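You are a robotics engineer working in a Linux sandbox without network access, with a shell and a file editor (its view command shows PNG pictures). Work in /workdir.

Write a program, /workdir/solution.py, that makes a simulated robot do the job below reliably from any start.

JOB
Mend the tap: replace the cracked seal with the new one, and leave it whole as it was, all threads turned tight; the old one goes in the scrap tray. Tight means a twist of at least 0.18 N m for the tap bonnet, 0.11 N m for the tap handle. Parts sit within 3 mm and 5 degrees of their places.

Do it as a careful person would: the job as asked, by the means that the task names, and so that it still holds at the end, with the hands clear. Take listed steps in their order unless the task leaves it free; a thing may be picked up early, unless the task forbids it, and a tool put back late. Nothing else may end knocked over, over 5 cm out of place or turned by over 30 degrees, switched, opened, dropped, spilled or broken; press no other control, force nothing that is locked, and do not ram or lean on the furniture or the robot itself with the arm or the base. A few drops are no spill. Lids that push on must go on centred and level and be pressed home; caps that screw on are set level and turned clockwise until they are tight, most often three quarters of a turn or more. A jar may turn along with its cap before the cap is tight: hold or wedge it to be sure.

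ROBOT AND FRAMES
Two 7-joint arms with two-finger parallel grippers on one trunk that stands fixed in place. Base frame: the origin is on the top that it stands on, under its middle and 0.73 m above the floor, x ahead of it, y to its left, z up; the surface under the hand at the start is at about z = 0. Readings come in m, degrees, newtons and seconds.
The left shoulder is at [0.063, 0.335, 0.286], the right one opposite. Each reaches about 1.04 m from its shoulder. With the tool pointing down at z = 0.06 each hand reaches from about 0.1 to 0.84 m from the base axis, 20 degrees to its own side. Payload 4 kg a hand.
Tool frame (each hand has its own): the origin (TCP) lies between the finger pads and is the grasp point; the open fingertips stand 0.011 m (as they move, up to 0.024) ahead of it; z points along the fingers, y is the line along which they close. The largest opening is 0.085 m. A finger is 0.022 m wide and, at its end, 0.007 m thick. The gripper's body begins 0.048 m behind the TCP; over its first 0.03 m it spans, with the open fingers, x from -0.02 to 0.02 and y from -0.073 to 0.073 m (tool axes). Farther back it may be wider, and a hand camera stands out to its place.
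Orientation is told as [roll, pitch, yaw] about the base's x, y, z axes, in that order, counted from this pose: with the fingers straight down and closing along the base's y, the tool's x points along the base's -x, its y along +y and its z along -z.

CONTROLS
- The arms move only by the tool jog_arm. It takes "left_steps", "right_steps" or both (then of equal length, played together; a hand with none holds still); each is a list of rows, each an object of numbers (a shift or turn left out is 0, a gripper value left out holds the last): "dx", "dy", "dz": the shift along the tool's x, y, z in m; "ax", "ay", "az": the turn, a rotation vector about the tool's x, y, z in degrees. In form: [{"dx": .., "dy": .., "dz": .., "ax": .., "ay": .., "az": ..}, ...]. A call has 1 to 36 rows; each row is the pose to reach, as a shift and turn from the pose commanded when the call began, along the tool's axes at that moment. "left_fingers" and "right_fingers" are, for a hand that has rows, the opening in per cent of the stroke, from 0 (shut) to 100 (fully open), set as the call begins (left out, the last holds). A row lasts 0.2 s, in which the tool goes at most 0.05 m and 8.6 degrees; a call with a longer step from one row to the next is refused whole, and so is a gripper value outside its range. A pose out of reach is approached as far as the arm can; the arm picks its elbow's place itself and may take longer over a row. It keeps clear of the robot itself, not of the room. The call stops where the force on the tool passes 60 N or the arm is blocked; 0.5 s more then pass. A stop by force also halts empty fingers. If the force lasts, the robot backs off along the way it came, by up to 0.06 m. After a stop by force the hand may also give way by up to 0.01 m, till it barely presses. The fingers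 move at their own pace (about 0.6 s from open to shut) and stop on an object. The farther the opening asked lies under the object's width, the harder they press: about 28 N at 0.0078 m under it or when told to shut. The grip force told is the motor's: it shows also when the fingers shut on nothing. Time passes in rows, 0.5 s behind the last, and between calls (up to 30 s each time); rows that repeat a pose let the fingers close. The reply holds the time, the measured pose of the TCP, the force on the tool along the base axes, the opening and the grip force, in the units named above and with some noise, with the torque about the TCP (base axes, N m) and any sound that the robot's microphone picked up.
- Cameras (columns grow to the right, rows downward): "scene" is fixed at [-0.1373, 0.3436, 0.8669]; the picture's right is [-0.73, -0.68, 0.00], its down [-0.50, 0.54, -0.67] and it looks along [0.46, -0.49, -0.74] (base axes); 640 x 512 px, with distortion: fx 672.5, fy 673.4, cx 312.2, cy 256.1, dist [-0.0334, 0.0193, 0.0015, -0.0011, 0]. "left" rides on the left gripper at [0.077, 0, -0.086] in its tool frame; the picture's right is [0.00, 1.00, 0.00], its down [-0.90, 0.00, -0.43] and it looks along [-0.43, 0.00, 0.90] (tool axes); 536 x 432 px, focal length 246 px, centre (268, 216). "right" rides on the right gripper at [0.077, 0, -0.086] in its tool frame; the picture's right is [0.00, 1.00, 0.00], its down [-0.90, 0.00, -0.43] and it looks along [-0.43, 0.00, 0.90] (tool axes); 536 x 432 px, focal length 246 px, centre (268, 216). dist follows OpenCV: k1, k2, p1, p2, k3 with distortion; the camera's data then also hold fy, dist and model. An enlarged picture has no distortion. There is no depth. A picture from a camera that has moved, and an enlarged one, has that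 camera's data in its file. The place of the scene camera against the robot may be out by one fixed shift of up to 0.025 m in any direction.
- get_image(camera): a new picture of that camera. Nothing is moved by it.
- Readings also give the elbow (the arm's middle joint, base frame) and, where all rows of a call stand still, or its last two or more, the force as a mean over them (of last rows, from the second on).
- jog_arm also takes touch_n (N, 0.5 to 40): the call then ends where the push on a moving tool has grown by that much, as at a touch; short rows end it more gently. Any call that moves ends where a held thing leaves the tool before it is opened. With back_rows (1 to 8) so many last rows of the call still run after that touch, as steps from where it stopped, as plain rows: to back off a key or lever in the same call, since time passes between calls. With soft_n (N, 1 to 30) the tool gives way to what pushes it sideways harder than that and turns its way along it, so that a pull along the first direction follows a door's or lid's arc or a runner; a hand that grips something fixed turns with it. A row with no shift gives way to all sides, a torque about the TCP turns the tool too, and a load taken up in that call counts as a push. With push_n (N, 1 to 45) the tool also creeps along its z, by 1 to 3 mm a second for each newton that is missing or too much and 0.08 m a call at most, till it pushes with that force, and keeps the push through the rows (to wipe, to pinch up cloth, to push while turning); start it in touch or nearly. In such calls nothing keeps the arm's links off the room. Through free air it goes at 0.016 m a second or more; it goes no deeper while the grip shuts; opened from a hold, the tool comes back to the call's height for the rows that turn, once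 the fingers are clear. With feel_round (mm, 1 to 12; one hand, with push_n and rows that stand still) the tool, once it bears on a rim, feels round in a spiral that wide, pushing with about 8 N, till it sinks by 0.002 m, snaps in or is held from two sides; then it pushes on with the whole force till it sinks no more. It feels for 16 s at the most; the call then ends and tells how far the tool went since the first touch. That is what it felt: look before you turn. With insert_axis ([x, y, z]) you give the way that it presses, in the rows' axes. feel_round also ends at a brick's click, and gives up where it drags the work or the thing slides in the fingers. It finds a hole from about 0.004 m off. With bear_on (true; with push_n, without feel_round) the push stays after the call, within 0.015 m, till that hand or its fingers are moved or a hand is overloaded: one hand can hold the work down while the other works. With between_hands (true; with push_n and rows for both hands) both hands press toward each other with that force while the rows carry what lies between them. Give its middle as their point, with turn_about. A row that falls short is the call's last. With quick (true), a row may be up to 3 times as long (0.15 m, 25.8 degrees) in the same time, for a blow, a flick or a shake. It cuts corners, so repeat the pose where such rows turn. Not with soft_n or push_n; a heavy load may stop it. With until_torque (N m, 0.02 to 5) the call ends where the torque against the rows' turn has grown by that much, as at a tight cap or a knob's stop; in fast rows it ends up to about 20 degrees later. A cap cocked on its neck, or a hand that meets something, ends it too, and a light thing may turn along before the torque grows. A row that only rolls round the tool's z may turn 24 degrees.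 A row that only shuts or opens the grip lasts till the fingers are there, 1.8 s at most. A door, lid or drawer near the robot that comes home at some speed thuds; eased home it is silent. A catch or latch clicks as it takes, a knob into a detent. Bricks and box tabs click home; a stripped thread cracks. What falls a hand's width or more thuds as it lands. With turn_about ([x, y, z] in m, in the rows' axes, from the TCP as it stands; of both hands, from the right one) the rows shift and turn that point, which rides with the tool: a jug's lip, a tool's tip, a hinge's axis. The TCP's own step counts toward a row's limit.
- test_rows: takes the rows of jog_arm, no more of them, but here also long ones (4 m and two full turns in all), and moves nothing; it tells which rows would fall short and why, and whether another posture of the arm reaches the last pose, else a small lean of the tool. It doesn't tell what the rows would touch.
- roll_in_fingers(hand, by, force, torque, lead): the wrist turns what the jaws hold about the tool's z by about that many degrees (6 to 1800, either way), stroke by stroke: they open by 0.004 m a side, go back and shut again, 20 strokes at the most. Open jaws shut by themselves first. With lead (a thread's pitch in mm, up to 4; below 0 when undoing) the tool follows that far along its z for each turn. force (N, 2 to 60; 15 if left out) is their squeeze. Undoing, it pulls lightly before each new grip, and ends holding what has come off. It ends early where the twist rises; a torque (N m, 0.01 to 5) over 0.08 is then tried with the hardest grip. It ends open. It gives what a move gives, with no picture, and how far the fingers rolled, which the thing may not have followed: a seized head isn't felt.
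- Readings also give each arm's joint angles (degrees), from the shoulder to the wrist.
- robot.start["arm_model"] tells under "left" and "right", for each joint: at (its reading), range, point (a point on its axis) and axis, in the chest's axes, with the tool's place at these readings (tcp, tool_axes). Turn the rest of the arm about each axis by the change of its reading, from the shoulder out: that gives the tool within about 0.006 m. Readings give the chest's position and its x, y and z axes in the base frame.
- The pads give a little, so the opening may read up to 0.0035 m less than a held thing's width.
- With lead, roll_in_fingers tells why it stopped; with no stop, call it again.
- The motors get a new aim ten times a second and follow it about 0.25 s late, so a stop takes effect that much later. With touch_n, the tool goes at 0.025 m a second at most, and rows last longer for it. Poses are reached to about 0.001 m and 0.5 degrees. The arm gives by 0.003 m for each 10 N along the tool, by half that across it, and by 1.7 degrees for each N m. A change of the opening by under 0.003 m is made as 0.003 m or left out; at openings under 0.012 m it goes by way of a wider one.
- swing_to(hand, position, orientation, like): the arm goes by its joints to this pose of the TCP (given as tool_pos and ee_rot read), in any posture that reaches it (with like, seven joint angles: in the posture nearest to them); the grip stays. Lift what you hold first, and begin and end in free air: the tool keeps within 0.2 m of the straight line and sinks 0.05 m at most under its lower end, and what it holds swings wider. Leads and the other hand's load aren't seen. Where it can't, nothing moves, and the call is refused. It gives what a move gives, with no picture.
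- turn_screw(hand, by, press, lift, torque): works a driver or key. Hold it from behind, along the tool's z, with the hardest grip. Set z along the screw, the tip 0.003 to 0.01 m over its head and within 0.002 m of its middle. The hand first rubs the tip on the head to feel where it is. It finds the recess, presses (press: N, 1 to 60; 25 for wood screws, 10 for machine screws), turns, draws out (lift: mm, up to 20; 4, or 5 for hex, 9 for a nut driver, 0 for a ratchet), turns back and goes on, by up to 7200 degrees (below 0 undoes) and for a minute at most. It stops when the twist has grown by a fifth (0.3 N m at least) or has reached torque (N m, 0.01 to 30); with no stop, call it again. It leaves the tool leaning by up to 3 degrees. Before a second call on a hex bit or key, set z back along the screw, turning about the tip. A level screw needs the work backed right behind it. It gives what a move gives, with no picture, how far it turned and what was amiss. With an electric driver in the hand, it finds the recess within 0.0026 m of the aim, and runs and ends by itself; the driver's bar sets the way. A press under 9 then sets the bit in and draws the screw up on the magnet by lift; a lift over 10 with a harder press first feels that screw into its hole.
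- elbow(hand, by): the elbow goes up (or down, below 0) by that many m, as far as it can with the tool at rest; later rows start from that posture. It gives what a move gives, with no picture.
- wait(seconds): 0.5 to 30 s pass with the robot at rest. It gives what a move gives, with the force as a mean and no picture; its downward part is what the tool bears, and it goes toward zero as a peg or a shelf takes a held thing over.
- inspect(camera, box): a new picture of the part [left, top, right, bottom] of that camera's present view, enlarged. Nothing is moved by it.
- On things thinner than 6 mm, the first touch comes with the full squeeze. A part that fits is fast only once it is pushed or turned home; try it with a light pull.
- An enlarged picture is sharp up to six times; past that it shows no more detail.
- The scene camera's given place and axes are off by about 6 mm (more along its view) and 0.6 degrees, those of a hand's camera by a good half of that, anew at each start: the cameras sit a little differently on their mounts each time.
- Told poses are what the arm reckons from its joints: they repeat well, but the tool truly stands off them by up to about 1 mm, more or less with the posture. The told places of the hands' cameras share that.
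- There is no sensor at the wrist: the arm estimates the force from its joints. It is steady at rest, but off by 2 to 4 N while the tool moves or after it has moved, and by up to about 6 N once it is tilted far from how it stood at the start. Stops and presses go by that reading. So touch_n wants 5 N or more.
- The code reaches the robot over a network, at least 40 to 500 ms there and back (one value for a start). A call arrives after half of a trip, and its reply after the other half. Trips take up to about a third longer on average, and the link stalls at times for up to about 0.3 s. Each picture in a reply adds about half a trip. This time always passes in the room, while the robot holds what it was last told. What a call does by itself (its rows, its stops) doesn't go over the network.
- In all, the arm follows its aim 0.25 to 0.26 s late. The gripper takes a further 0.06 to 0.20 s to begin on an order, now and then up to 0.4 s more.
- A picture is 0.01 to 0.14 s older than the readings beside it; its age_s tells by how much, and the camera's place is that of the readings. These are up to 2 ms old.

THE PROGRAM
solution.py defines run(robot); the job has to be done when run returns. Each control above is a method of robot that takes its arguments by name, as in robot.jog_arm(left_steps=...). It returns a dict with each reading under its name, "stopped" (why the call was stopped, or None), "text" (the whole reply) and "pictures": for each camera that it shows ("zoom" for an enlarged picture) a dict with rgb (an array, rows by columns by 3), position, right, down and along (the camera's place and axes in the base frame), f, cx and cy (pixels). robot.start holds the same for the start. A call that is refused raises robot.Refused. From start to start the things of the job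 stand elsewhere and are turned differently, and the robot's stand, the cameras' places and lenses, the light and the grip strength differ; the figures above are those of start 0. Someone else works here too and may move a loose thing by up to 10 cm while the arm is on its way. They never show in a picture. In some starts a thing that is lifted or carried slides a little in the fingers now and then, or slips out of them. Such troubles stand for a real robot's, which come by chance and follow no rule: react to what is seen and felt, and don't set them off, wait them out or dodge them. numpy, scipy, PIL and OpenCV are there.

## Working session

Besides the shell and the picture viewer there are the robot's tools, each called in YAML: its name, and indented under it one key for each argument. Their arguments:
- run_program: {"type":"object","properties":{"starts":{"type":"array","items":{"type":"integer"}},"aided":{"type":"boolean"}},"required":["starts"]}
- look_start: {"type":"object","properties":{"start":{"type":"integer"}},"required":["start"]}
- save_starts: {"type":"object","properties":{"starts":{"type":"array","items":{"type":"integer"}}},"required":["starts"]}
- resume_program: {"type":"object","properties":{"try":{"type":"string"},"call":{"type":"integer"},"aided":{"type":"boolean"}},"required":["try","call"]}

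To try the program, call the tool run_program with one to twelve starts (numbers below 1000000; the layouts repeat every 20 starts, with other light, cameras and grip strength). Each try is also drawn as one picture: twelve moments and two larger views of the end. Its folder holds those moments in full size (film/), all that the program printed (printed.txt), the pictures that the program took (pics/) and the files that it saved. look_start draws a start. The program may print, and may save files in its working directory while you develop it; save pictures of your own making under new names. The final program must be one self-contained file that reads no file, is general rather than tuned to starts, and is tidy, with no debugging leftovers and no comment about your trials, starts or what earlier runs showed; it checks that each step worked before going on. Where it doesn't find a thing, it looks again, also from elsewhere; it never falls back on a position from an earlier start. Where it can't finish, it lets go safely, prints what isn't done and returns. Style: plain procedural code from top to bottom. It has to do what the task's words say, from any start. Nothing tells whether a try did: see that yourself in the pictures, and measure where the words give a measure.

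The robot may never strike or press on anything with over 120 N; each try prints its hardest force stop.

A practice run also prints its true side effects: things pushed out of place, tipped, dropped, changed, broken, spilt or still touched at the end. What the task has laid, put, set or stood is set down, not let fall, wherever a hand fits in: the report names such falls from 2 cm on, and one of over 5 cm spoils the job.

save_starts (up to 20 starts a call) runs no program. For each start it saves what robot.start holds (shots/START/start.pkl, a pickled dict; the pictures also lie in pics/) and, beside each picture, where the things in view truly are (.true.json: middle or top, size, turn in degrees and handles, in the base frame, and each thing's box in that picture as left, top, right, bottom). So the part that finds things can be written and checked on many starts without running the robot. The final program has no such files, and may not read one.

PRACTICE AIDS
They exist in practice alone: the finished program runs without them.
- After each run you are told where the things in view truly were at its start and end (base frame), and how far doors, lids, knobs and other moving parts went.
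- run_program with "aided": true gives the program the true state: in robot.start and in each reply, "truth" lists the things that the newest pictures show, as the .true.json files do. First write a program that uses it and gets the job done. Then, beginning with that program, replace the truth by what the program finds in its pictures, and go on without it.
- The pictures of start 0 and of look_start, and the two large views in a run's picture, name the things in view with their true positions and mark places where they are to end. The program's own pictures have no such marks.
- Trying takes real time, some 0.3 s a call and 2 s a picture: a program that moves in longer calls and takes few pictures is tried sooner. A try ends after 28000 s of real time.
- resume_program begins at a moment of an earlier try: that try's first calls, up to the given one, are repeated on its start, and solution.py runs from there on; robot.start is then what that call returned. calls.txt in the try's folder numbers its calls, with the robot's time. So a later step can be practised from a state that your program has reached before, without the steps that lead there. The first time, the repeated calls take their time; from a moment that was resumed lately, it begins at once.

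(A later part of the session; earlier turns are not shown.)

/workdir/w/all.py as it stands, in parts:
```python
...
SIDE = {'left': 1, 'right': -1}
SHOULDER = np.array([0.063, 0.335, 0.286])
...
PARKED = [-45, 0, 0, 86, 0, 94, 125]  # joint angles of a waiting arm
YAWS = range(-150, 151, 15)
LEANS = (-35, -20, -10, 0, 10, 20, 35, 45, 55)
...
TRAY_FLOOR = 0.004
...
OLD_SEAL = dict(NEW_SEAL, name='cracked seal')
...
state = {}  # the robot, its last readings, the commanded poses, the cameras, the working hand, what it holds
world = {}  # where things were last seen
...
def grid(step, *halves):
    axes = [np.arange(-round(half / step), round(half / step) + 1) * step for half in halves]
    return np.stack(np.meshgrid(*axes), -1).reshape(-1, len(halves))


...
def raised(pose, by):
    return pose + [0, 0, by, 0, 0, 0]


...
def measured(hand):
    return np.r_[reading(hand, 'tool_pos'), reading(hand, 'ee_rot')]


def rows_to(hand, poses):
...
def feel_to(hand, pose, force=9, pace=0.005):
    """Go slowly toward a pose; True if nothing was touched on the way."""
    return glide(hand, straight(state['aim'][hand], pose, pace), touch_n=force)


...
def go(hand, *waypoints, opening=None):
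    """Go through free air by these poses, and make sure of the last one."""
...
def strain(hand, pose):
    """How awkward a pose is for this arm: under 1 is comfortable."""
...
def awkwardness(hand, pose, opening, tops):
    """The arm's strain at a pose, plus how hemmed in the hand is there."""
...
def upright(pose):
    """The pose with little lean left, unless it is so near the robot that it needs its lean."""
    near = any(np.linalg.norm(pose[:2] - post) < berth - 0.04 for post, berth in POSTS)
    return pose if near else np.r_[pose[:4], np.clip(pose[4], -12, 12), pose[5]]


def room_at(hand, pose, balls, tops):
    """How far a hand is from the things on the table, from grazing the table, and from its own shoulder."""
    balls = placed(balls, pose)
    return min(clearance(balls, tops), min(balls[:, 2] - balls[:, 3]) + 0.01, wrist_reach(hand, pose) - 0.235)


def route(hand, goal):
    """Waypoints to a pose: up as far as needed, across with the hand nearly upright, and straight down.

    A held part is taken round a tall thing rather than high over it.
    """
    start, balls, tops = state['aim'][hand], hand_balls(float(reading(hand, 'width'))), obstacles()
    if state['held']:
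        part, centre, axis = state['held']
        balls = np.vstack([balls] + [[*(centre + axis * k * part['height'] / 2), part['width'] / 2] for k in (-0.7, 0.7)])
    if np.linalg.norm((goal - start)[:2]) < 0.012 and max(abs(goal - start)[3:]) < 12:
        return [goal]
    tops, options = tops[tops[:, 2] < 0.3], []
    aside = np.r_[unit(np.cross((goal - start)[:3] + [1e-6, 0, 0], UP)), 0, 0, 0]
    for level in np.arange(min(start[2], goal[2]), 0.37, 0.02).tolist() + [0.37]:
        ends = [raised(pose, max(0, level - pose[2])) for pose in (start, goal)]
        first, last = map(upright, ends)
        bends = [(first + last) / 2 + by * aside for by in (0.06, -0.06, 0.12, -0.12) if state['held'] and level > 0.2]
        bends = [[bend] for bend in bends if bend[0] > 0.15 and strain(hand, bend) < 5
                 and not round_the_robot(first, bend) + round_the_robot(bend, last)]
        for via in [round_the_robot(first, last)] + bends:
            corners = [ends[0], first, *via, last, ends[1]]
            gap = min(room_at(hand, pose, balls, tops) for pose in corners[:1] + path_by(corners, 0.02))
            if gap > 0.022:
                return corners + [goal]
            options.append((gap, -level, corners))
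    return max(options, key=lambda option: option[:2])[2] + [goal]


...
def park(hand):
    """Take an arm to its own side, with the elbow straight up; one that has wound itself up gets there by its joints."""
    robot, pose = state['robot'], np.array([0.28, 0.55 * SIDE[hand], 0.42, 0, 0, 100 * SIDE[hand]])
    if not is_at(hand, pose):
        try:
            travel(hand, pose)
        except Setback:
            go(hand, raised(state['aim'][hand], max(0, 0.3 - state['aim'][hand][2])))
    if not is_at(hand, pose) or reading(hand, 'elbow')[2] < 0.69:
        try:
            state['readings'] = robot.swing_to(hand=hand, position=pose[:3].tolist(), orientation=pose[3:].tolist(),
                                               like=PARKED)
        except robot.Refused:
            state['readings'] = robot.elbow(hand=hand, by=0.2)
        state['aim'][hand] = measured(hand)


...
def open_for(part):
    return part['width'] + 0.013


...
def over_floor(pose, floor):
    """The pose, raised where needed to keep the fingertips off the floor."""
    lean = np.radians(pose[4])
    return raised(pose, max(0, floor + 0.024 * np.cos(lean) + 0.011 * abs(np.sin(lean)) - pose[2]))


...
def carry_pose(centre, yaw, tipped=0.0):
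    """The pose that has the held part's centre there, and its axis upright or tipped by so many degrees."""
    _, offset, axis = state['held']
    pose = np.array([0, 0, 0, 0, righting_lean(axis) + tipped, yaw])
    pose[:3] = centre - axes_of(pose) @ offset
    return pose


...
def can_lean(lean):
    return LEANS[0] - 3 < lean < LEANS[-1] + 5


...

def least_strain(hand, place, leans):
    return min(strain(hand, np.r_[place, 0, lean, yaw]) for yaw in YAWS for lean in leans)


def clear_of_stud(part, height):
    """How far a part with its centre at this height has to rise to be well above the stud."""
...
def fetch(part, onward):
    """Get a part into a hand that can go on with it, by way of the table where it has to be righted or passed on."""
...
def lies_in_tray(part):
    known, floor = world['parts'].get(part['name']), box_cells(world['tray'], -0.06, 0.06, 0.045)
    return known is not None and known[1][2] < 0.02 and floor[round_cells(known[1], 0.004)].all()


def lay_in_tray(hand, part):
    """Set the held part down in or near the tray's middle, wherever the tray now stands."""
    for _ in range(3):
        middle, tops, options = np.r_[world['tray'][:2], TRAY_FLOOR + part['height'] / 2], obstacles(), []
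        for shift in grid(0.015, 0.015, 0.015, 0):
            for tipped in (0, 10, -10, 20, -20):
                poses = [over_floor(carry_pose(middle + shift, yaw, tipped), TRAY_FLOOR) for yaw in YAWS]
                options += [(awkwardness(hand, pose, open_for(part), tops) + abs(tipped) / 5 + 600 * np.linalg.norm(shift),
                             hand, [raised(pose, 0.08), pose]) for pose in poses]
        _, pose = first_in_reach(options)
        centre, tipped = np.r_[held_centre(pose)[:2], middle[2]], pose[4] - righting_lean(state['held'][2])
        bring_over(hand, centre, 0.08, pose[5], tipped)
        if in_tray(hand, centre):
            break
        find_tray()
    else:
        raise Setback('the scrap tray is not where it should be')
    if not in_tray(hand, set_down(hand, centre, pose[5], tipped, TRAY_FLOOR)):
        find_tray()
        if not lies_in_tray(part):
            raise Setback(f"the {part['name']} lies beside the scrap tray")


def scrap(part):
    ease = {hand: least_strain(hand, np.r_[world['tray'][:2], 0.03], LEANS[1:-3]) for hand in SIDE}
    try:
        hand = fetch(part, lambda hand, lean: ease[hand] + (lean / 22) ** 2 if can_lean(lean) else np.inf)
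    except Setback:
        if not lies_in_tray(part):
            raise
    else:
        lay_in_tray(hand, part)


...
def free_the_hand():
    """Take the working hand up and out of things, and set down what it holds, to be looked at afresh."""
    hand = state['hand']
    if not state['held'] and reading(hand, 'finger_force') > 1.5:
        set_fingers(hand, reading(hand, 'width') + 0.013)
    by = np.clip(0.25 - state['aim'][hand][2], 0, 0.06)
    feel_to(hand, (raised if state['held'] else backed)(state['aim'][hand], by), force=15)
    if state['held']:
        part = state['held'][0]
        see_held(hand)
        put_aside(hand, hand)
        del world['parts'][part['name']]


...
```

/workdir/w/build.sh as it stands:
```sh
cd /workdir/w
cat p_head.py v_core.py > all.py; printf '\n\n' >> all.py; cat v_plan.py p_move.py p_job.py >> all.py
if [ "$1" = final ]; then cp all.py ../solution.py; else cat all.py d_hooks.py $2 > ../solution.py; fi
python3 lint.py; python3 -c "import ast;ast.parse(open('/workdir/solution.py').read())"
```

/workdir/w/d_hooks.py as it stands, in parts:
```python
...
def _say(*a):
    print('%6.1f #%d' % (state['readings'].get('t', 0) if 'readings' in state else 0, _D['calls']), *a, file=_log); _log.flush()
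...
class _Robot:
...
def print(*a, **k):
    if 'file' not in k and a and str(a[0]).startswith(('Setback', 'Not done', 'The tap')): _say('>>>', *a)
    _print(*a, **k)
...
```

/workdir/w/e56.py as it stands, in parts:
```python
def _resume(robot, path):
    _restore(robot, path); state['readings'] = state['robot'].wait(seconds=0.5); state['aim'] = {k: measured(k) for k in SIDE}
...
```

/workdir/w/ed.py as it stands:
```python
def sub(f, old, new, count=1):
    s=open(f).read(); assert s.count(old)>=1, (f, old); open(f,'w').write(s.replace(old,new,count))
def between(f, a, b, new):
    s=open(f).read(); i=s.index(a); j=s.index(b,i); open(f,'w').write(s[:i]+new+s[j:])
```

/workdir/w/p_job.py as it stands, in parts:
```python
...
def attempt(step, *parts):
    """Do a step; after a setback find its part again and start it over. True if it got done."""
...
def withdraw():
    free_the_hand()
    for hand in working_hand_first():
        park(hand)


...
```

```bash
cd /workdir/w; cat > e59.py <<'E'
import re as _re
def run(robot):
  try:
    robot = _Robot(robot); world.clear()
    state.update(robot=robot, readings=robot.wait(seconds=0.5), held=None, hand='left', camera={}, failed=[])
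    state['aim'] = {hand: measured(hand) for hand in SIDE}
    go('left', np.array([0.3, 0.0, 0.36, 0, 0, 90]), opening=0.02)
    def probe(ang, z, lean, yaw):
        def P(a, r): return np.r_[0.063 + r * np.cos(np.radians(a)), -0.335 + r * np.sin(np.radians(a)), z, 0, lean, yaw]
        rs = np.arange(0.17, 0.055, -0.005)
        poses = [np.r_[0.25, -0.1, z, 0, lean, yaw], P(55, 0.2), P((55 + ang) / 2, 0.18)] + [P(ang, r) for r in rs]
        t = robot.r.test_rows(**rows_to('left', poses))['text']
        m = _re.search(r'\(row (\d+): ([^;]*);', t)
        if not m: return '  ok '
        k = int(m.group(1)) - 4
        return '%4s%s' % ('pre' if k < 0 else int(round(rs[k] * 1000)), 'o' if 'other arm' in m.group(2) else 's' if 'stretched' in m.group(2) else 'j')
    for name, pose, like in (('now', [0.28, -0.55, 0.42, 0, 0, -100], PARKED), ('j1 -85', [0.09, -0.64, 0.42, 0, 0, -140], [-85, 0, 0, 86, 0, 94, 125]), ('j1 0', [0.37, -0.36, 0.42, 0, 0, -60], [0, 0, 0, 86, 0, 94, 125]), ('j1 -85 out', [0.1, -0.74, 0.42, 0, 0, -140], [-85, 14, 0, 70, 0, 94, 125])):
        state['readings'] = robot.swing_to(hand='right', position=pose[:3], orientation=pose[3:], like=like)
        _say(name)
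        for z in (0.03, 0.11, 0.19, 0.25):
            for lean in (0, -10):
                _say('z', z, 'lean %3d' % lean, ' | '.join(' '.join(probe(ang, z, lean, yaw) for ang in (0, 30, 60)) for yaw in (60, 90, 120, 150)))
    _say(str(robot.start['arm_model']))
  except Exception: _say(_tb.format_exc()); print(_tb.format_exc()[-900:])
E
sh build.sh x e59.py; grep -n "^def\|^[A-Z_]* =" v_core.py v_plan.py | cut -c1-150
```

```text
undefined set() unused {None} long [] lines 1581
v_core.py:3:def unit(v):
v_core.py:7:def turned(rotvec):
v_core.py:11:def project(pic, points):
v_core.py:18:def sample(image, uv):
v_core.py:24:def tones(pic, blur):
v_core.py:31:def in_picture(pic, uv, margin=3):
v_core.py:35:def in_pixels(pic, points, tangents):
v_core.py:42:def nearest_edges(pic, uv, across, sign, reach):
v_core.py:57:def fit_edges(pic, pixels, start, expected, spread, reach, sign=0):
v_core.py:75:def best_shift(pic, points, tangents, shifts, width, sign=None):
v_core.py:89:def grid(step, *halves):
v_core.py:94:def line(a, b, count):
v_core.py:99:def joined(edges):
v_core.py:105:def remounted(pic, mount):
v_core.py:113:def fit_mount(pic):
v_core.py:133:def resting_height(part, axis):
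v_core.py:139:def resting_axes(part):
v_core.py:146:def hidden_by_fingers(pic, points):
v_core.py:156:def outline(pic, part, centre, axis):
v_core.py:190:def fit_part(pic, part, centre, axis, spread, frame=np.eye(3)):
v_core.py:211:def has_its_colour(pic, part, centre, axis):
v_core.py:221:def find_part(pic, part, guesses, shifts, spread, frame=np.eye(3), width=3):
v_core.py:233:def find_near(pic, part, guesses, radius, leeway=0.0):
v_core.py:241:def find_on_stud(pic, part, centre, rise):
v_core.py:247:def find_in_fingers(pic, part, centre, axis):
v_plan.py:3:def behind_arms(eye):
v_plan.py:13:def plan_view(pic, z=0.0):
v_plan.py:25:def blobs(mask, least_area):
v_plan.py:32:def disc(radius):
v_plan.py:37:def grown(mask, radius):
v_plan.py:41:def shrunk(mask, radius):
v_plan.py:45:def hull(mask):
v_plan.py:50:def distances(place):
v_plan.py:54:def round_cells(place, radius):
v_plan.py:58:def box_cells(place, x0, x1, half_y):
v_plan.py:64:def leaflet_cells(pic):
v_plan.py:71:def leaflet_heights(cells):
v_plan.py:78:def red_cells(pic, z):
v_plan.py:84:def spot_tray(pic):
v_plan.py:93:def spot_blue(pic, printed):
v_plan.py:101:def plate_edges(place):
v_plan.py:111:def fit_plate(pic, place, reaches):
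v_plan.py:119:def spot_tap(pic, printed):
v_plan.py:138:def clutter_cells(pic):
v_plan.py:147:def far_edge(pics):
v_plan.py:155:def behind_parts(pic, parts):
v_plan.py:166:def novelty(pics, earlier, known):
v_plan.py:180:def peaks(worth, count, apart):
```

View /workdir/start0/pics/000_scene.png

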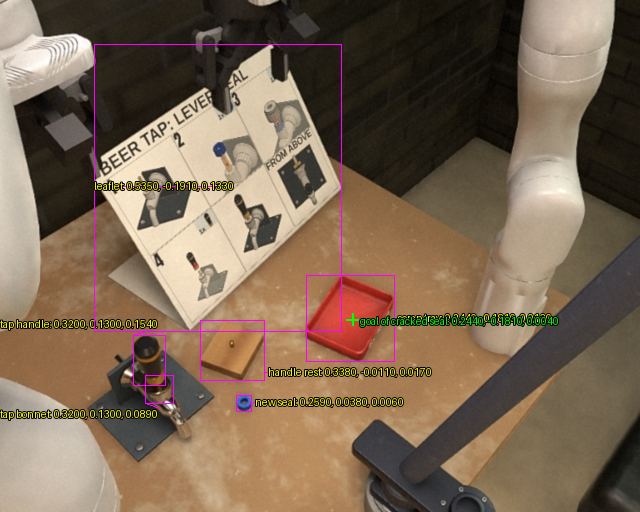

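run_program:
  starts: [0]

```text
start 0: the program ran to its end; ended at 44 s after 390 calls; force stops 0; side effects: none; picture: runs/059_start0/film.png
truly, at the start (base frame, m): new seal middle [0.259, 0.038, 0.006], turned -177.0 degrees; tap bonnet middle [0.32, 0.13, 0.089], turned -90.0 degrees; tap handle middle [0.32, 0.13, 0.154], turned -90.0 degrees; drip scrap top [0.244, -0.181, 0.004], turned -76.0 degrees; leaflet middle [0.535, -0.191, 0.133], turned -84.0 degrees; handle rest middle [0.338, -0.011, 0.017], turned -69.0 degrees; scrap tray middle [0.244, -0.181, 0.013], turned -76.0 degrees
truly, at the end (base frame, m): new seal middle [0.259, 0.038, 0.006], turned -177.0 degrees; tap bonnet middle [0.32, 0.13, 0.089], turned -90.0 degrees; tap handle middle [0.32, 0.13, 0.154], turned -90.0 degrees; drip scrap top [0.244, -0.181, 0.004], turned -76.0 degrees; handle rest middle [0.338, -0.011, 0.017], turned -69.0 degrees; scrap tray middle [0.244, -0.181, 0.013], turned -76.0 degrees; leaflet middle [0.535, -0.191, 0.133], turned -84.0 degrees
```

```bash
cat /workdir/runs/059_start0/log.txt | cut -c1-1800
```

```text
   1.1 #2   jog l run 14 [299.1, -0.1, 359.6] [0.0, -0.4, 89.9] F [-2.3, 1.2, -0.1] Tz -0.09 w 19.6 0.0 el 0.69  
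   4.4 #3    swing_to right [0.05, -0.33, 0.71] [279.8, -550.2, 420.3] [-24.4, -0.8, 20.8, 86.5, 0.1, 94.4, 125.2] 
   8.7 #3 now
   8.7 #3 z 0.03 lean   0  110j  130j  150j |  115j  110j  135j |  105j  115j  110o |  105j  110j  115o
   8.7 #3 z 0.03 lean -10  115j  155j  165j |  170j  120j  155o |  170j  115j  120o |   90j   95j  115j
   8.7 #3 z 0.11 lean   0  110j  135o  150o |  115j  110o  145o |  105j  115j  120o |  105j  110j  115j
   8.7 #3 z 0.11 lean -10  115j  155o  165j |  170j  120j  160o |  170j  115j  120j |   90j   95j  115j
   8.7 #3 z 0.19 lean   0  110o  125o  160o |  115o  115o  135o |   95o  120o  120o |  105o  105o  125o
   8.7 #3 z 0.19 lean -10  170j  150o  170o |  170j  125o  160o |  170j  120o  130o |  170j   90o  125o
   8.7 #3 z 0.25 lean   0  110o   90o  140o |  110o  120o   90o |   90o  120o  120o |   90o  105o  125o
   8.7 #3 z 0.25 lean -10  170j  120o  165o |  170j  125o  125o |  170j  120o  130o |  170j   95o  125o
   8.7 #4    swing_to right [0.05, -0.33, 0.71] [89.6, -640.2, 419.9] [-69.4, -0.7, 15.4, 86.4, 0.0, 94.3, 125.0] 
  18.3 #4 j1 -85
  18.3 #4 z 0.03 lean   0  110j  130j  150j |  115j  110o  135j |  105o  115j  110j |  105o  110o  115j
  18.3 #4 z 0.03 lean -10  115o  155j  165j |  170j  120o  155o |  170j  115j  120o |   90j   95j  115j
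  18.3 #4 z 0.11 lean   0  110o  140o  150o |  115j  115o  140o |  105j  115j  120o |  105j  110j  115j
  18.3 #4 z 0.11 lean -10  115j  160o  165j |  170j  120j  160o |  170j  115j  120j |   90j   95j  115j
  18.3 #4 z 0.19 lean   0  115o  135o  160o |  120o  115o  140o |  105o  120o  115o |  115o  115o  125o
  18.3 #4 z 0.19 lean -10  170j  160o  170o |  170j  125o  160o |  170j  120o  125o |  170j  100o  125o
  18.3 #4 z 0.25 lean   0  115o  105o  135o |  120o  115o  115o |  105o  125o  110o |  100o  115o  125o
  18.3 #4 z 0.25 lean -10  170j  130o  160o |  170j  125o  135o |  170j  125o  125o |  170j  105o  125o
  18.3 #5    swing_to right [0.06, -0.34, 0.71] [370.5, -359.3, 419.7] [-27.0, 0.3, -21.3, 85.6, 0.1, 94.1, 126.0] 
  28.1 #5 j1 0
  28.1 #5 z 0.03 lean   0  110j  130j  150j |  115j  110j  135j |  105j  115j  110o |  105j  110j  115o
  28.1 #5 z 0.03 lean -10  115j  155j  165j |  170j  120j  155o |  170j  115j  125o |   90j   95j  115j
  28.1 #5 z 0.11 lean   0  110j  135o  150o |  115j  110o  145o |  105j  115j  120o |  105j  110j  115j
  28.1 #5 z 0.11 lean -10  115j  155o  165j |  170j  120j  160o |  170j  115j  120j |  170o   95j  115j
  28.1 #5 z 0.19 lean   0  110o  125o  160o |  115o  115o  135o |   95o  120o  120o |  105o  105o  125o
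  28.1 #5 z 0.19 lean -10  170j  150o  170o |  170j  125o  160o |  170j  120o  130o |  preo   90o  125o
  28.1 #5 z 0.25 lean   0  110o   90o  140o |  110o  120o  100o |   95o  120o  120o |   90o  105o  125o
  28.1 #5 z 0.25 lean -10  170j  125o  165o |  170j  125o  125o |  preo  120o  130o |  preo   95o  125o
  28.1 #6    swing_to right [0.06, -0.43, 0.7] [99.4, -740.0, 419.6] [-84.2, 13.5, 0.9, 70.2, -0.4, 96.1, 125.2] 
  37.7 #6 j1 -85 out
  37.7 #6 z 0.03 lean   0  110j  130j  150j |  115j  110o  135j |  105o  115j  110j |  105o  110j  115j
  37.7 #6 z 0.03 lean -10  120o  155j  165j |  170j  120o  155j |  170j  115j  125o |   90j   95j  115j
  37.7 #6 z 0.11 lean   0  110o  140o  150o |  115j  115o  140o |  105j  115j  120o |  105j  110j  115j
  37.7 #6 z 0.11 lean -10  115j  160o  165j |  170j  120j  160o |  170j  115j  120j |   90j   95j  115j
  37.7 #6 z 0.19 lean   0  115o  135o  155o |  120o  115o  140o |  110o  120o  110o |  115o  115o  120o
  37.7 #6 z 0.19 lean -10  170j  160o  170o |  170j  125o  155o |  170j  120o  120o |  170j  100o  120o
  37.7 #6 z 0.25 lean   0  115o  110o  130o |  120o  115o  115o |  110o  120o  105o |  100o  115o  120o
  37.7 #6 z 0.25 lean -10  170j  130o  155o |  170j  125o  135o |  170j  120o  120o |  170j  105o  120o
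  37.7 #6 {'left': {'at': [29.2, 1.42, -0.93, 77.17, 0.19, 101.21, 149.94], 'range': [[-175.0, 175.0], [-126.0, 126.0], [-175.0, 175.0], [2.0, 145.0], [-175.0, 175.0], [-117.0, 117.0], [-175.0, 175.0]], 'point': [[0.06, 0.33, -0.1283], [0.0626, 0.3347, 0.0], [0.0703, 0.3377, 0.2104], [0.0716, 0.3297, 0.4207], [0.2451, 0.2216, 0.4619], [0.3349, 0.1693, 0.4828], [0.3355, 0.1693, 0.3154]], 'axis': [[0.0, 0.0, -1.0], [0.4878, 0.8729, 0.0], [0.0216, -0.0121, 0.9997], [0.502, 0.8649, -0.0004], [0.8478, -0.492, 0.1978], [0.5014, 0.8652, 0.0028], [0.0045, 0.0007, -1.0]], 'slides': [False, False, False, False, False, False, False], 'tcp': [0.3362, 0.1694, 0.1733], 'tool_axes': [[-1.0, 0.0006, -0.0045], [0.0006, 1.0, 0.0007], [0.0045, 0.0007, -1.0]]}, 'right': {'at': [35.33, 8.19, -1.0, 76.27, 0.12, 95.49, 143.68], 'range': [[-175.0, 175.0], [-126.0, 126.0], [-175.0, 175.0], [2.0, 145.0], [-175.0, 175.0], [-117.0, 117.0], [-175.0, 175.0]], 'point': [[0.06, -0.33, -0.1283], [0.0631, -0.3344, 0.0], [0.0912, -0.3223, 0.2083], [0.1119, -0.2998, 0.4165], [0.2753, -0.1718, 0.4367], [0.3602, -0.1092, 0.4469], [0.3602, -0.109, 0.2794]], 'axis': [[0.0, 0.0, 1.0], [-0.5783, 0.8158, 0.0], [-0.1162, -0.0824, -0.9898], [-0.5923, 0.8057, 0.0025], [-0.8021, -0.5893, -0.0966], [-0.5921, 0.8059, 0.0003], [-0.0006, -0.0008, 1.0]], 'slides': [False, False, False, False, False, False, False], 'tcp': [0.3603, -0.1089, 0.1374], 'tool_axes': [[-1.0, 0.0002, -0.0006], [0.0002, 1.0, 0.0008], [0.0006, 0.0008, -1.0]]}}
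```

```bash
cd /workdir/runs; for d in 04[0478]_* 056_* 058_*; do s=${d##*start}; echo "$((s%20)) $(grep -m2 ' survey ' $d/log.txt | tail -1 | cut -c12-140)"; done | sort -n | awk '!s[$1]++'; cd ../w; cat v_plan.py
```

```text
0 survey [0.319, 0.128, 0.002] [0.245, -0.181, 1.816] [0.258, 0.038, 0.006] wall 0.7680000000000008
1 survey [0.269, 0.129, 0.007] [0.258, -0.204, 2.159] [0.311, 0.233, 0.006] wall 0.7220000000000008
2 survey [0.119, -0.021, -0.002] [0.182, -0.332, 1.45] [0.247, 0.154, 0.006] wall 0.5680000000000006
3 survey [0.319, 0.127, 0.008] [0.355, -0.187, 1.571] [0.354, 0.264, 0.006] wall 0.7700000000000008
4 survey [0.267, 0.077, 0.014] [0.234, -0.221, 1.642] [0.173, 0.305, 0.006] wall 0.7200000000000008
5 survey [0.27, 0.03, 0.001] [0.271, -0.258, 1.352] [0.314, 0.226, 0.006] wall 0.7180000000000007
6 survey [0.32, 0.079, -0.001] [0.28, -0.256, 1.709] [0.256, 0.282, 0.006] wall 0.7700000000000008
7 survey [0.219, 0.127, 0.011] [0.243, -0.186, 2.034] [0.19, 0.023, 0.006] wall 0.6700000000000007
8 survey [0.17, 0.029, 0.0] [0.08, -0.181, 1.058] [0.064, 0.218, 0.006] wall 0.6200000000000007
9 survey [0.167, 0.078, 0.003] [0.189, -0.243, 1.983] [0.042, 0.094, 0.006] wall 0.6200000000000007
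10 survey [0.269, 0.027, 0.006] [0.283, -0.272, 2.083] [0.35, 0.286, 0.006] wall 0.7200000000000008
11 survey [0.268, 0.129, 0.008] [0.226, -0.206, 1.907] [0.15, 0.239, 0.006] wall 0.7220000000000008
12 survey [0.17, 0.131, -0.004] [0.216, -0.161, 0.983] [0.101, 0.173, 0.006] wall 0.6220000000000007
13 survey [0.268, 0.08, 0.006] [0.244, -0.181, 1.471] [0.242, 0.218, 0.006] wall 0.7180000000000007
14 survey [0.168, 0.179, -0.005] [0.188, -0.108, 1.893] [0.307, 0.222, 0.006] wall 0.6200000000000007
15 survey [0.32, 0.077, 0.007] [0.245, -0.198, 1.642] [0.311, 0.199, 0.006] wall 0.7680000000000008
16 survey [0.168, 0.13, 0.004] [0.209, -0.209, 1.212] [0.308, 0.29, 0.006] wall 0.6180000000000007
17 survey [0.218, 0.18, 0.004] [0.245, -0.16, 1.92] [0.135, 0.265, 0.006] wall 0.6560000000000007
18 survey [0.319, 0.081, 0.004] [0.303, -0.241, 0.96] [0.342, 0.267, 0.006] wall 0.7700000000000008
19 survey [0.217, 0.079, 0.006] [0.252, -0.236, 1.429] [0.164, 0.252, 0.006] wall 0.6680000000000007
# ---------------------------------------------------------------- the table seen from above

def behind_arms(eye):
    """The cells that the arms' bases hide from this place."""
    out, hidden = (CELLS - eye)[..., :2], False
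    for side in SIDE.values():
        base = (SHOULDER * [1, side, 1] - eye)[:2]
        share = np.clip(out @ base / ((out * out).sum(2) + 1e-9), 0, 1)
        hidden |= np.linalg.norm(out * share[..., None] - base, axis=2) < 0.048 + 0.07 * eye[2] * (1 - share)
    return hidden


def plan_view(pic, z=0.0):
    """The picture laid onto the table's cells, as log colours against the table's own, and the cells seen."""
    points = CELLS + z * UP
    uv = project(pic, points)
    ray = unit(points - pic['position']) @ pic['tool'][1]
    beside_gap = abs(ray[..., 1]) > pic['opening'] / 0.3 - 0.03
    behind_hand = (ray[..., 0] < -0.57 * ray[..., 2]) & beside_gap | (ray[..., 0] < -1.4 * ray[..., 2])
    seen = in_picture(pic, uv) & ~behind_hand & ~behind_arms(pic['position'])
    colour = np.log(sample(cv2.GaussianBlur(pic['rgb'].astype(np.float32), (0, 0), 0.7), uv) + 12)
    return colour - np.median(colour[seen & WORK_AREA], axis=0), seen


def blobs(mask, least_area):
    """Masks of the connected patches of at least that area, the largest first."""
    count, labels, stats, _ = cv2.connectedComponentsWithStats(mask.astype(np.uint8))
    areas = stats[:, cv2.CC_STAT_AREA] * CELL ** 2
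    return [labels == k for k in np.argsort(-areas) if k > 0 and areas[k] >= least_area]


def disc(radius):
    size = 2 * int(round(radius / CELL)) + 1
    return cv2.getStructuringElement(cv2.MORPH_ELLIPSE, (size, size))


def grown(mask, radius):
    return cv2.dilate(mask.astype(np.uint8), disc(radius)) > 0


def shrunk(mask, radius):
    return cv2.erode(mask.astype(np.uint8), disc(radius)) > 0


def hull(mask):
    filled = np.zeros(mask.shape, np.uint8)
    return cv2.fillConvexPoly(filled, cv2.convexHull(cv2.findNonZero(mask.astype(np.uint8))), 1) > 0


def distances(place):
    return np.hypot(CELLS[..., 0] - place[0], CELLS[..., 1] - place[1])


def round_cells(place, radius):
    return distances(place) < radius


def box_cells(place, x0, x1, half_y):
    """The cells under a box, given in the axes of a place (x, y, heading)."""
    local = (CELLS - [place[0], place[1], 0]) @ turned(place[2] * UP)
    return (local[..., 0] > x0) & (local[..., 0] < x1) & (abs(local[..., 1]) < half_y)


def leaflet_cells(pic):
    colour, seen = plan_view(pic)
    pale = seen & (colour[..., 2] - colour[..., 0] > 0.2) & (colour[..., 1] > 0.2) & (CELLS[..., 0] > 0.15)
    found = blobs(grown(shrunk(pale, 0.004), 0.012), 0.012)
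    return hull(found[0]) if found else np.zeros(seen.shape, bool)


def leaflet_heights(cells):
    """A safe bound on the height of the leaflet, which leans back from its straight foot on the robot's side."""
    depths = [CELLS @ [np.cos(angle), np.sin(angle), 0] for angle in np.radians(np.arange(-30, 31, 2))]
    depth = max((d - d[cells].min(initial=1) for d in depths), key=lambda d: (d[cells] < 0.015).sum())
    return np.clip(3.5 * depth, 0.01, 0.27) * cells


def red_cells(pic, z):
    """The red cells at that height, and the cells seen."""
    colour, seen = plan_view(pic, z)
    return seen & (colour[..., 0] - colour[..., 1] > 0.22), seen


def spot_tray(pic):
    """Place (x, y, heading) of the red tray, or None."""
    for blob in blobs(red_cells(pic, 0.025)[0], 0.004):
        (x, y), sides, angle = cv2.minAreaRect(CELLS[blob][:, :2].astype(np.float32))
        if abs(max(sides) - 0.132) < 0.016 and abs(min(sides) - 0.102) < 0.016:
            return np.array([x, y, np.radians(angle if sides[0] > sides[1] else angle + 90)])
    return None


def spot_blue(pic, printed):
    """Middle of the bluest seal-sized patch that is no print on the leaflet, or None."""
    colour, seen = plan_view(pic, 0.008)
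    blue = colour[..., 2] - colour[..., 1]
    found = [b for b in blobs(seen & WORK_AREA & ~printed & ~ROBOT_CELLS & (blue > 0.48), 6e-5) if b.sum() * CELL ** 2 < 9e-4]
    return CELLS[max(found, key=lambda b: blue[b].max())].mean(0) + 0.0055 * UP if found else None


def plate_edges(place):
    """The top edges of the tap's base plate; the place is that of the tap's upright axis."""
    front, back, side, z = -0.0206, 0.1002, 0.0701, 0.0047
    edges = [line((front, -0.025, z), (front, -0.065, z), 8), line((front, 0.065, z), (front, 0.025, z), 8),
             line((-0.015, -side, z), (0.095, -side, z), 18), line((0.095, side, z), (-0.015, side, z), 18),
             line((back, -0.066, z), (back, -0.048, z), 5), line((back, 0.048, z), (back, 0.066, z), 5)]
    (points, tangents), turn = joined(edges), turned(place[2] * UP)
    return points @ turn.T + [place[0], place[1], 0], tangents @ turn.T


def fit_plate(pic, place, reaches):
    match = 0.0
    for reach in reaches:
        place, match = fit_edges(pic, lambda p: in_pixels(pic, *plate_edges(p)), place, place,
                                 np.array([0.01, 0.01, 0.1]), reach)
    return place, match


def spot_tap(pic, printed):
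    """Place (x, y, heading) of the tap, from its grey plate and the handle over it, or None."""
    colour, seen = plan_view(pic, 0.005)
    grey = seen & WORK_AREA & ~printed & ~ROBOT_CELLS & (colour[..., 2] - colour[..., 0] > 0.38)
    share = cv2.filter2D(grey.astype(np.float32), -1, disc(0.06) / disc(0.06).sum())
    if share.max() < 0.4:
        return None
    middle = CELLS[share > 0.9 * share.max()].mean(0)
    trials = []
    for heading in np.radians(np.arange(-180, 180, 5)):
        place = np.r_[middle[:2] - 0.04 * np.array([np.cos(heading), np.sin(heading)]), heading]
        shift, score = best_shift(pic, *plate_edges(place), grid(0.003, 0.03, 0.03, 0), 1.5)
        place[:2] += shift[:2]
        handle = outline(pic, HANDLE, np.r_[place[:2], HANDLE['seat']], UP)
        trials.append((score + best_shift(pic, *handle, grid(0.002, 0.004, 0.004, 0), 1.5)[1], place))
    place, match = fit_plate(pic, max(trials, key=lambda t: t[0])[1], (3, 2))
    return place if match > 0.55 else None


def clutter_cells(pic):
    """Cells that show something other than bare table, and the cells seen."""
    colour, seen = plan_view(pic)
    smooth = cv2.medianBlur(colour, 5)
    odd = (smooth[..., 2] - smooth[..., 0] > 0.24) | (abs(smooth[..., 0] - smooth[..., 1]) > 0.2) | (smooth[..., 0] < -0.55)
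    slope = np.hypot(*np.gradient(smooth[..., 0] + 0.5 * (smooth[..., 0] - smooth[..., 2])))
    return (odd | (slope > 0.045)) & shrunk(seen, 0.006), shrunk(seen, 0.006)


def far_edge(pics):
    """How far ahead the table ends, as seen in these pictures; the wall stands behind it."""
    views = [plan_view(pic) for pic in pics]
    bare = sum((seen & (abs(colour).max(2) < 0.5)).sum(1) for colour, seen in views)
    share = bare / np.maximum(sum(seen.sum(1) for _, seen in views), 50)
    return CELLS[(share < 0.25) & (CELLS[:, 0, 0] > 0.5), 0, 0].min(initial=CELLS[-1, 0, 0])


def behind_parts(pic, parts):
    """The cells that these parts (part, centre, axis) hide in a picture."""
    cells = np.zeros(CELLS.shape[:2], bool)
    for part, centre, axis in parts:
        for k in np.linspace(-0.4, 0.4, 5):
            ray = centre + k * part['height'] * axis - pic['position']
            stretch = (0.01 - pic['position'][2]) / ray[2]
            cells |= round_cells(pic['position'] + stretch * ray, stretch * part['width'] / 2 + 0.005)
    return cells


def novelty(pics, earlier, known):
    """For each cell, how much it looks like a small thing that is neither in the earlier pictures nor a known part."""
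    total, views = 0.0, 0.0
    for pic in pics:
        alike = min(earlier, key=lambda old: np.linalg.norm(old['position'] - pic['position']))
        (now, seen), (before, seen_before) = plan_view(pic, 0.01), plan_view(alike, 0.01)
        change = np.maximum(cv2.erode(before, disc(0.002)) - now, now - cv2.dilate(before, disc(0.002))).max(2)
        seen &= seen_before & ~behind_parts(pic, known)
        total, views = total + np.clip(change / 0.4, 0, 1) * seen, views + seen
    mean = (total / np.maximum(views, 1.5)).astype(np.float32)
    near, around = (cv2.filter2D(mean, -1, disc(radius) / disc(radius).sum()) for radius in (0.012, 0.045))
    return near - around


def peaks(worth, count, apart):
    """The places of the highest values on the map, at least that far apart."""
    worth, places = worth.copy(), []
    for _ in range(count):
        places.append(CELLS[np.unravel_index(worth.argmax(), worth.shape)].copy())
        worth[round_cells(places[-1], apart)] = -np.inf
    return places
```

```bash
cd /workdir/w; cp all.py all_058.py 2>/dev/null; python3 - <<'E'
from ed import *
sub('p_move.py', '''def room_at(hand, pose, balls, tops):''', '''def off_other_arm(hand, pose):
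    """The pose, drawn out into the open if it is too near the other arm's base for the hand to turn there."""
    near = np.linalg.norm(pose[:2] - SHOULDER[:2] * [1, -SIDE[hand]]) < 0.17
    return pose + near * np.array([0.06, 0.06 * SIDE[hand], 0, 0, 0, 0])


def room_at(hand, pose, balls, tops):''')
sub('p_move.py', '''        first, last = map(upright, ends)
''', '''        first, last = (off_other_arm(hand, upright(end)) for end in ends)
''')
sub('p_job.py', '''def least_strain(hand, place, leans):
    return min(strain(hand, np.r_[place, 0, lean, yaw]) for yaw in YAWS for lean in leans)


''', '')
sub('p_job.py', '''        for shift in grid(0.015, 0.015, 0.015, 0):
            for tipped in (0, 10, -10, 20, -20):
                poses = [over_floor(carry_pose(middle + shift, yaw, tipped), TRAY_FLOOR) for yaw in YAWS]
                options += [(awkwardness(hand, pose, open_for(part), tops) + abs(tipped) / 5 + 600 * np.linalg.norm(shift),
                             hand, [raised(pose, 0.08), pose]) for pose in poses]
''', '''        for shift in grid(0.015, 0.015, 0.015, 0):
            for tipped in (0, 10, -10, 20, -20):
                poses = [over_floor(carry_pose(middle + shift, yaw, tipped), TRAY_FLOOR) for yaw in YAWS]
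                options += [(awkwardness(hand, pose, open_for(part), tops) + abs(tipped) / 5 + 600 * np.linalg.norm(shift),
                             hand, [raised(pose, 0.08), pose]) for pose in poses if can_lean(pose[4])]
''')
between('p_job.py', 'def scrap(part):', '    except Setback:\n        if not lies_in_tray(part):\n            raise\n', '''def tray_strain(hand, lean):
    """How awkward it is for a hand that leans so to get into the tray, and how often it has fallen short there."""
    tried = sum(hand == other and np.linalg.norm(pose[:2] - world['tray'][:2]) < 0.04 for other, pose in state['failed'])
    return min(strain(hand, np.r_[world['tray'][:2], 0.03, 0, lean, yaw]) for yaw in YAWS) + min(tried / 2, 8)


def scrap(part):
    strains = {hand: np.array([tray_strain(hand, lean) for lean in LEANS]) for hand in SIDE}

    def onward(hand, lean):
        tipped = abs(np.array(LEANS) - lean)
        return min((strains[hand] + tipped / 5)[tipped < 22]) if can_lean(lean) else np.inf

    try:
        hand = fetch(part, onward)
''')
sub('p_job.py', '''force=15)
    if state['held']:''', '''force=15)
    feel_to(hand, off_other_arm(hand, state['aim'][hand]), force=15)
    if state['held']:''')
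E
cat ed.py; sh build.sh; grep -n -A22 "^def scrap" p_job.py; grep -n -A14 "^def free_the_hand" p_job.py
```

```text
def sub(f, old, new, count=1):
    s=open(f).read(); assert s.count(old)>=1, (f, old); open(f,'w').write(s.replace(old,new,count))
def between(f, a, b, new):
    s=open(f).read(); i=s.index(a); j=s.index(b,i); open(f,'w').write(s[:i]+new+s[j:])
undefined set() unused {None} long [] lines 1595
602:def scrap(part):
603-    strains = {hand: np.array([tray_strain(hand, lean) for lean in LEANS]) for hand in SIDE}
604-
605-    def onward(hand, lean):
606-        tipped = abs(np.array(LEANS) - lean)
607-        return min((strains[hand] + tipped / 5)[tipped < 22]) if can_lean(lean) else np.inf
608-
609-    try:
610-        hand = fetch(part, onward)
611-    except Setback:
612-        if not lies_in_tray(part):
613-            raise
614-    else:
615-        lay_in_tray(hand, part)
616-
617-
618-def slip_on(part):
619-    hand = put_on_stud(part, YAWS)
620-    release(hand)
621-    check_seated(hand, part)
622-
623-
624-def put_back(part):
631:def free_the_hand():
632-    """Take the working hand up and out of things, and set down what it holds, to be looked at afresh."""
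633-    hand = state['hand']
634-    if not state['held'] and reading(hand, 'finger_force') > 1.5:
635-        set_fingers(hand, reading(hand, 'width') + 0.013)
636-    by = np.clip(0.25 - state['aim'][hand][2], 0, 0.06)
637-    feel_to(hand, (raised if state['held'] else backed)(state['aim'][hand], by), force=15)
638-    feel_to(hand, off_other_arm(hand, state['aim'][hand]), force=15)
639-    if state['held']:
640-        part = state['held'][0]
641-        see_held(hand)
642-        put_aside(hand, hand)
643-        del world['parts'][part['name']]
644-
645-
```

```bash
cd /workdir/w; python3 - <<'E'
from ed import *
sub('p_job.py', '''    feel_to(hand, off_other_arm(hand, state['aim'][hand]), force=15)
    if state['held']:
        part = state['held'][0]
''', '''    if state['held']:
        part = state['held'][0]
        feel_to(hand, off_other_arm(hand, state['aim'][hand]), force=15)
''')
E
cat > e60.py <<'E'
def run(robot):
  try:
    _resume(robot, '/workdir/runs/058_start182/ck_163.pkl')
    _say({h: [round(tray_strain(h, l), 1) for l in LEANS] for h in SIDE})
    attempt(scrap, OLD_SEAL); withdraw()
  except Exception: _say(_tb.format_exc()); print(_tb.format_exc()[-900:])
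E
sh build.sh x e60.py
```

```text
undefined set() unused {None} long [] lines 1595
```

resume_program:
  try: "058_start182"
  call: 163

```text
start 182: the program ran to its end; ended at 367 s after 0 calls; force stops 0; side effects: none; picture: runs/060_start182/film.png
truly, at the start (base frame, m): new seal middle [0.249, 0.154, 0.006], turned -32.0 degrees; tap bonnet middle [0.12, -0.02, 0.089], turned -90.0 degrees; tap handle middle [0.12, -0.02, 0.154], turned -90.0 degrees; drip scrap top [0.18, -0.334, 0.004], turned -97.0 degrees; leaflet middle [0.383, -0.314, 0.133], turned -81.0 degrees
truly, at the end (base frame, m): new seal middle [0.249, 0.154, 0.006], turned -32.0 degrees; tap bonnet middle [0.324, 0.097, 0.012], turned -28.0 degrees; tap handle middle [0.257, -0.008, 0.015], turned 172.0 degrees; cracked seal middle [0.12, -0.02, 0.092], turned -90.0 degrees; drip scrap top [0.18, -0.334, 0.004], turned -97.0 degrees; tap spares carton middle [0.41, 0.4, 0.028], turned -98.0 degrees; handle rest middle [0.182, -0.191, 0.017], turned -110.0 degrees; leaflet middle [0.383, -0.314, 0.133], turned -81.0 degrees
Traceback (most recent call last):
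  File "solution.py", line 1689, in run
    _resume(robot, '/workdir/runs/058_start182/ck_163.pkl')
    ^^^^^^^
NameError: name '_resume' is not defined. Did you mean: '_restore'?
```

```bash
cd /workdir/w; grep -q "^def _resume" d_hooks.py || head -2 e56.py >> d_hooks.py; tail -3 d_hooks.py; cat e60.py; sh build.sh x e60.py
```

```text
    _log.close()
def _resume(robot, path):
    _restore(robot, path); state['readings'] = state['robot'].wait(seconds=0.5); state['aim'] = {k: measured(k) for k in SIDE}
def run(robot):
  try:
    _resume(robot, '/workdir/runs/058_start182/ck_163.pkl')
    _say({h: [round(tray_strain(h, l), 1) for l in LEANS] for h in SIDE})
    attempt(scrap, OLD_SEAL); withdraw()
  except Exception: _say(_tb.format_exc()); print(_tb.format_exc()[-900:])
undefined set() unused {None} long [] lines 1595
```

resume_program:
  try: "058_start182"
  call: 163

```text
start 182: the program ran to its end; ended at 419 s after 25 calls; force stops 0; side effects: none; picture: runs/061_start182/film.png
truly, at the start (base frame, m): new seal middle [0.249, 0.154, 0.006], turned -32.0 degrees; tap bonnet middle [0.12, -0.02, 0.089], turned -90.0 degrees; tap handle middle [0.12, -0.02, 0.154], turned -90.0 degrees; drip scrap top [0.18, -0.334, 0.004], turned -97.0 degrees; leaflet middle [0.383, -0.314, 0.133], turned -81.0 degrees
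truly, at the end (base frame, m): new seal middle [0.249, 0.154, 0.006], turned -32.0 degrees; tap bonnet middle [0.324, 0.097, 0.012], turned -28.0 degrees; tap handle middle [0.257, -0.008, 0.015], turned 172.0 degrees; cracked seal middle [0.181, -0.331, 0.01], turned 60.0 degrees; drip scrap top [0.18, -0.334, 0.004], turned -97.0 degrees; leaflet middle [0.383, -0.314, 0.133], turned -81.0 degrees
```

```bash
cut -c1-250 /workdir/runs/061_start182/log.txt
```

```text
 368.4 #164 {'left': [np.float64(10.6), np.float64(11.8), np.float64(5.8), np.float64(0.7), np.float64(0.9), np.float64(1.7), np.float64(5.0), np.float64(6.6), np.float64(6.5)], 'right': [np.float64(3.5), np.float64(19.8), np.float64(51.6), np.float6
 368.4 #164 STEP ['cracked seal']
 368.4 #164 scrap ['cracked seal']
 368.4 #164 pick_up ['cracked seal']
 368.4 #165 plan left [120.0, -20.0, 112.0] [0.0, 0.0, 0.0] cost 1.6
 368.4 #166   jog l travel 11 [120.5, -20.2, 163.1] [-0.1, -0.1, 0.1] F [0.3, 0.4, 0.0] Tz 0.03 w 34.0 0.0 el 0.69  
 372.9 #167 see cracked seal match 0.84 [120.0, -19.9, 91.6] [0.01, -0.0, 1.0] moved [-0.2, -0.1, 0.1] err None 001_see_cracked_seal
 372.9 #168   jog l reach_rou 2 [120.7, -20.2, 163.3] [-0.1, -0.1, 0.1] F [0.3, 0.4, 0.1] Tz 0.03 w 34.0 0.0 el 0.69  
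 374.2 #169   jog l feel_to 11 [120.2, -20.0, 112.4] [-0.1, -0.1, 0.1] F [-0.2, 0.3, 0.3] Tz 0.15 w 34.0 0.0 el 0.67  
 377.0 #170 see cracked seal match 0.71 [119.9, -20.0, 91.7] [0.01, -0.0, 1.0] moved [-0.1, -0.1, 0.2] err None 002_see_cracked_seal
 377.0 #171   jog l reach_rou 2 [120.2, -20.2, 112.7] [-0.1, -0.1, 0.2] F [-0.1, 0.3, 0.3] Tz 0.15 w 34.0 0.1 el 0.67  
 378.2 #172   jog l feel_to 1 [120.3, -20.1, 112.7] [-0.1, -0.1, 0.2] F [-0.1, 0.3, 0.3] Tz 0.15 w 34.0 0.1 el 0.67  
 379.0 #173   jog l set_finge 1 [120.2, -20.1, 112.8] [0.3, 0.3, 0.1] F [0.1, 0.2, 0.5] Tz 0.11 w 20.7 19.4 el 0.67  
 380.2 #174   jog l feel_to 11 [120.3, -20.2, 166.0] [0.2, 0.3, 0.1] F [-0.9, 1.0, -0.9] Tz -0.09 w 20.7 19.3 el 0.69  
 383.1 #175 held cracked seal match 0.88 [0.3, -0.1, 20.4] [0.2, 0.1] was [0.2, -0.0, 21.1] [-0.2, 0.3] err None 003_held_cracked_seal
 383.1 #176 plan left [181.0, -331.0, 30.0] [0.0, 0.2, 150.0] cost 1.2
 383.1 #177   jog l travel 29 [181.2, -330.4, 110.1] [0.1, 0.2, 149.9] F [-0.8, 0.9, -1.3] Tz 0.01 w 20.7 19.5 el 0.46  
 392.7 #178 held cracked seal match 0.75 [-0.3, 0.6, 20.8] [0.5, 0.1] was [0.3, 0.0, 20.4] [0.2, 0.1] err None 004_held_cracked_seal
 392.7 #179   jog l bring_ove 2 [181.3, -330.4, 110.2] [0.1, 0.2, 149.9] F [-0.7, 1.0, -1.2] Tz 0.01 w 20.7 18.8 el 0.46  
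 394.0 #180 wide 005_wide_left
 394.0 #180 in_tray True [181.7, -330.7, 9.5]
 394.0 #181   jog l feel_to 27 [181.4, -331.2, 30.8] [0.1, 0.2, 150.0] F [-0.5, 1.7, 3.0] Tz 0.06 w 20.7 19.8 el 0.42  
 400.2 #182   jog l set_finge 1 [181.3, -331.0, 28.3] [0.1, 0.2, 150.0] F [-1.4, 0.6, -0.5] Tz -0.03 w 34.0 0.0 el 0.42  
 401.2 #183   jog l set_down 3 [181.9, -331.2, 79.0] [0.1, 0.2, 150.0] F [-0.7, 1.1, -0.2] Tz -0.03 w 34.0 0.0 el 0.45  
 402.5 #184 see cracked seal match 0.91 [180.2, -331.7, 9.6] [0.0, 0.0, 1.0] moved [-1.5, -1.0, 0.1] err None 006_see_cracked_seal
 402.5 #185 wide 007_wide_left
 402.5 #185 in_tray True [180.2, -331.7, 9.6]
 402.5 #185 free_the_hand []
 402.5 #186   jog l feel_to 12 [181.2, -331.4, 139.7] [0.2, 0.3, 149.9] F [-0.6, 0.8, -0.9] Tz -0.1 w 34.0 0.1 el 0.47  
 406.0 #187   jog l travel 28 [277.3, 551.1, 420.1] [-0.4, -0.2, 100.0] F [-0.6, -0.5, -0.6] Tz -0.07 w 34.0 0.0 el 0.58  
 413.0 #188    swing_to left [0.05, 0.33, 0.71] [279.7, 550.1, 419.6] [-36.6, -0.6, 8.4, 86.5, 0.3, 94.0, 125.0] 
```

```bash
cd /workdir/w; cat > e60.py <<'E'
def run(robot):
  try:
    _resume(robot, '/workdir/runs/058_start182/ck_163.pkl')
    state['failed'] += [('left', np.r_[world['tray'][:2], 0.03, 0, 0, -150])] * 16
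    _say({h: [float(round(tray_strain(h, l), 1)) for l in LEANS] for h in SIDE})
    attempt(scrap, OLD_SEAL); withdraw()
  except Exception: _say(_tb.format_exc()); print(_tb.format_exc()[-900:])
E
sh build.sh x e60.py
```

```text
undefined set() unused {None} long [] lines 1595
```

resume_program:
  try: "058_start182"
  call: 163

```text
start 182: the program ran to its end; ended at 445 s after 50 calls; force stops 0; side effects: none; picture: runs/062_start182/film.png
truly, at the start (base frame, m): new seal middle [0.249, 0.154, 0.006], turned -32.0 degrees; tap bonnet middle [0.12, -0.02, 0.089], turned -90.0 degrees; tap handle middle [0.12, -0.02, 0.154], turned -90.0 degrees; drip scrap top [0.18, -0.334, 0.004], turned -97.0 degrees; leaflet middle [0.383, -0.314, 0.133], turned -81.0 degrees
truly, at the end (base frame, m): new seal middle [0.249, 0.154, 0.006], turned -32.0 degrees; tap bonnet middle [0.324, 0.097, 0.012], turned -28.0 degrees; tap handle middle [0.257, -0.008, 0.015], turned 172.0 degrees; cracked seal middle [0.182, -0.332, 0.01], turned -75.0 degrees; drip scrap top [0.18, -0.334, 0.004], turned -97.0 degrees; leaflet middle [0.383, -0.314, 0.133], turned -81.0 degrees; tap spares carton middle [0.41, 0.4, 0.028], turned -98.0 degrees
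```

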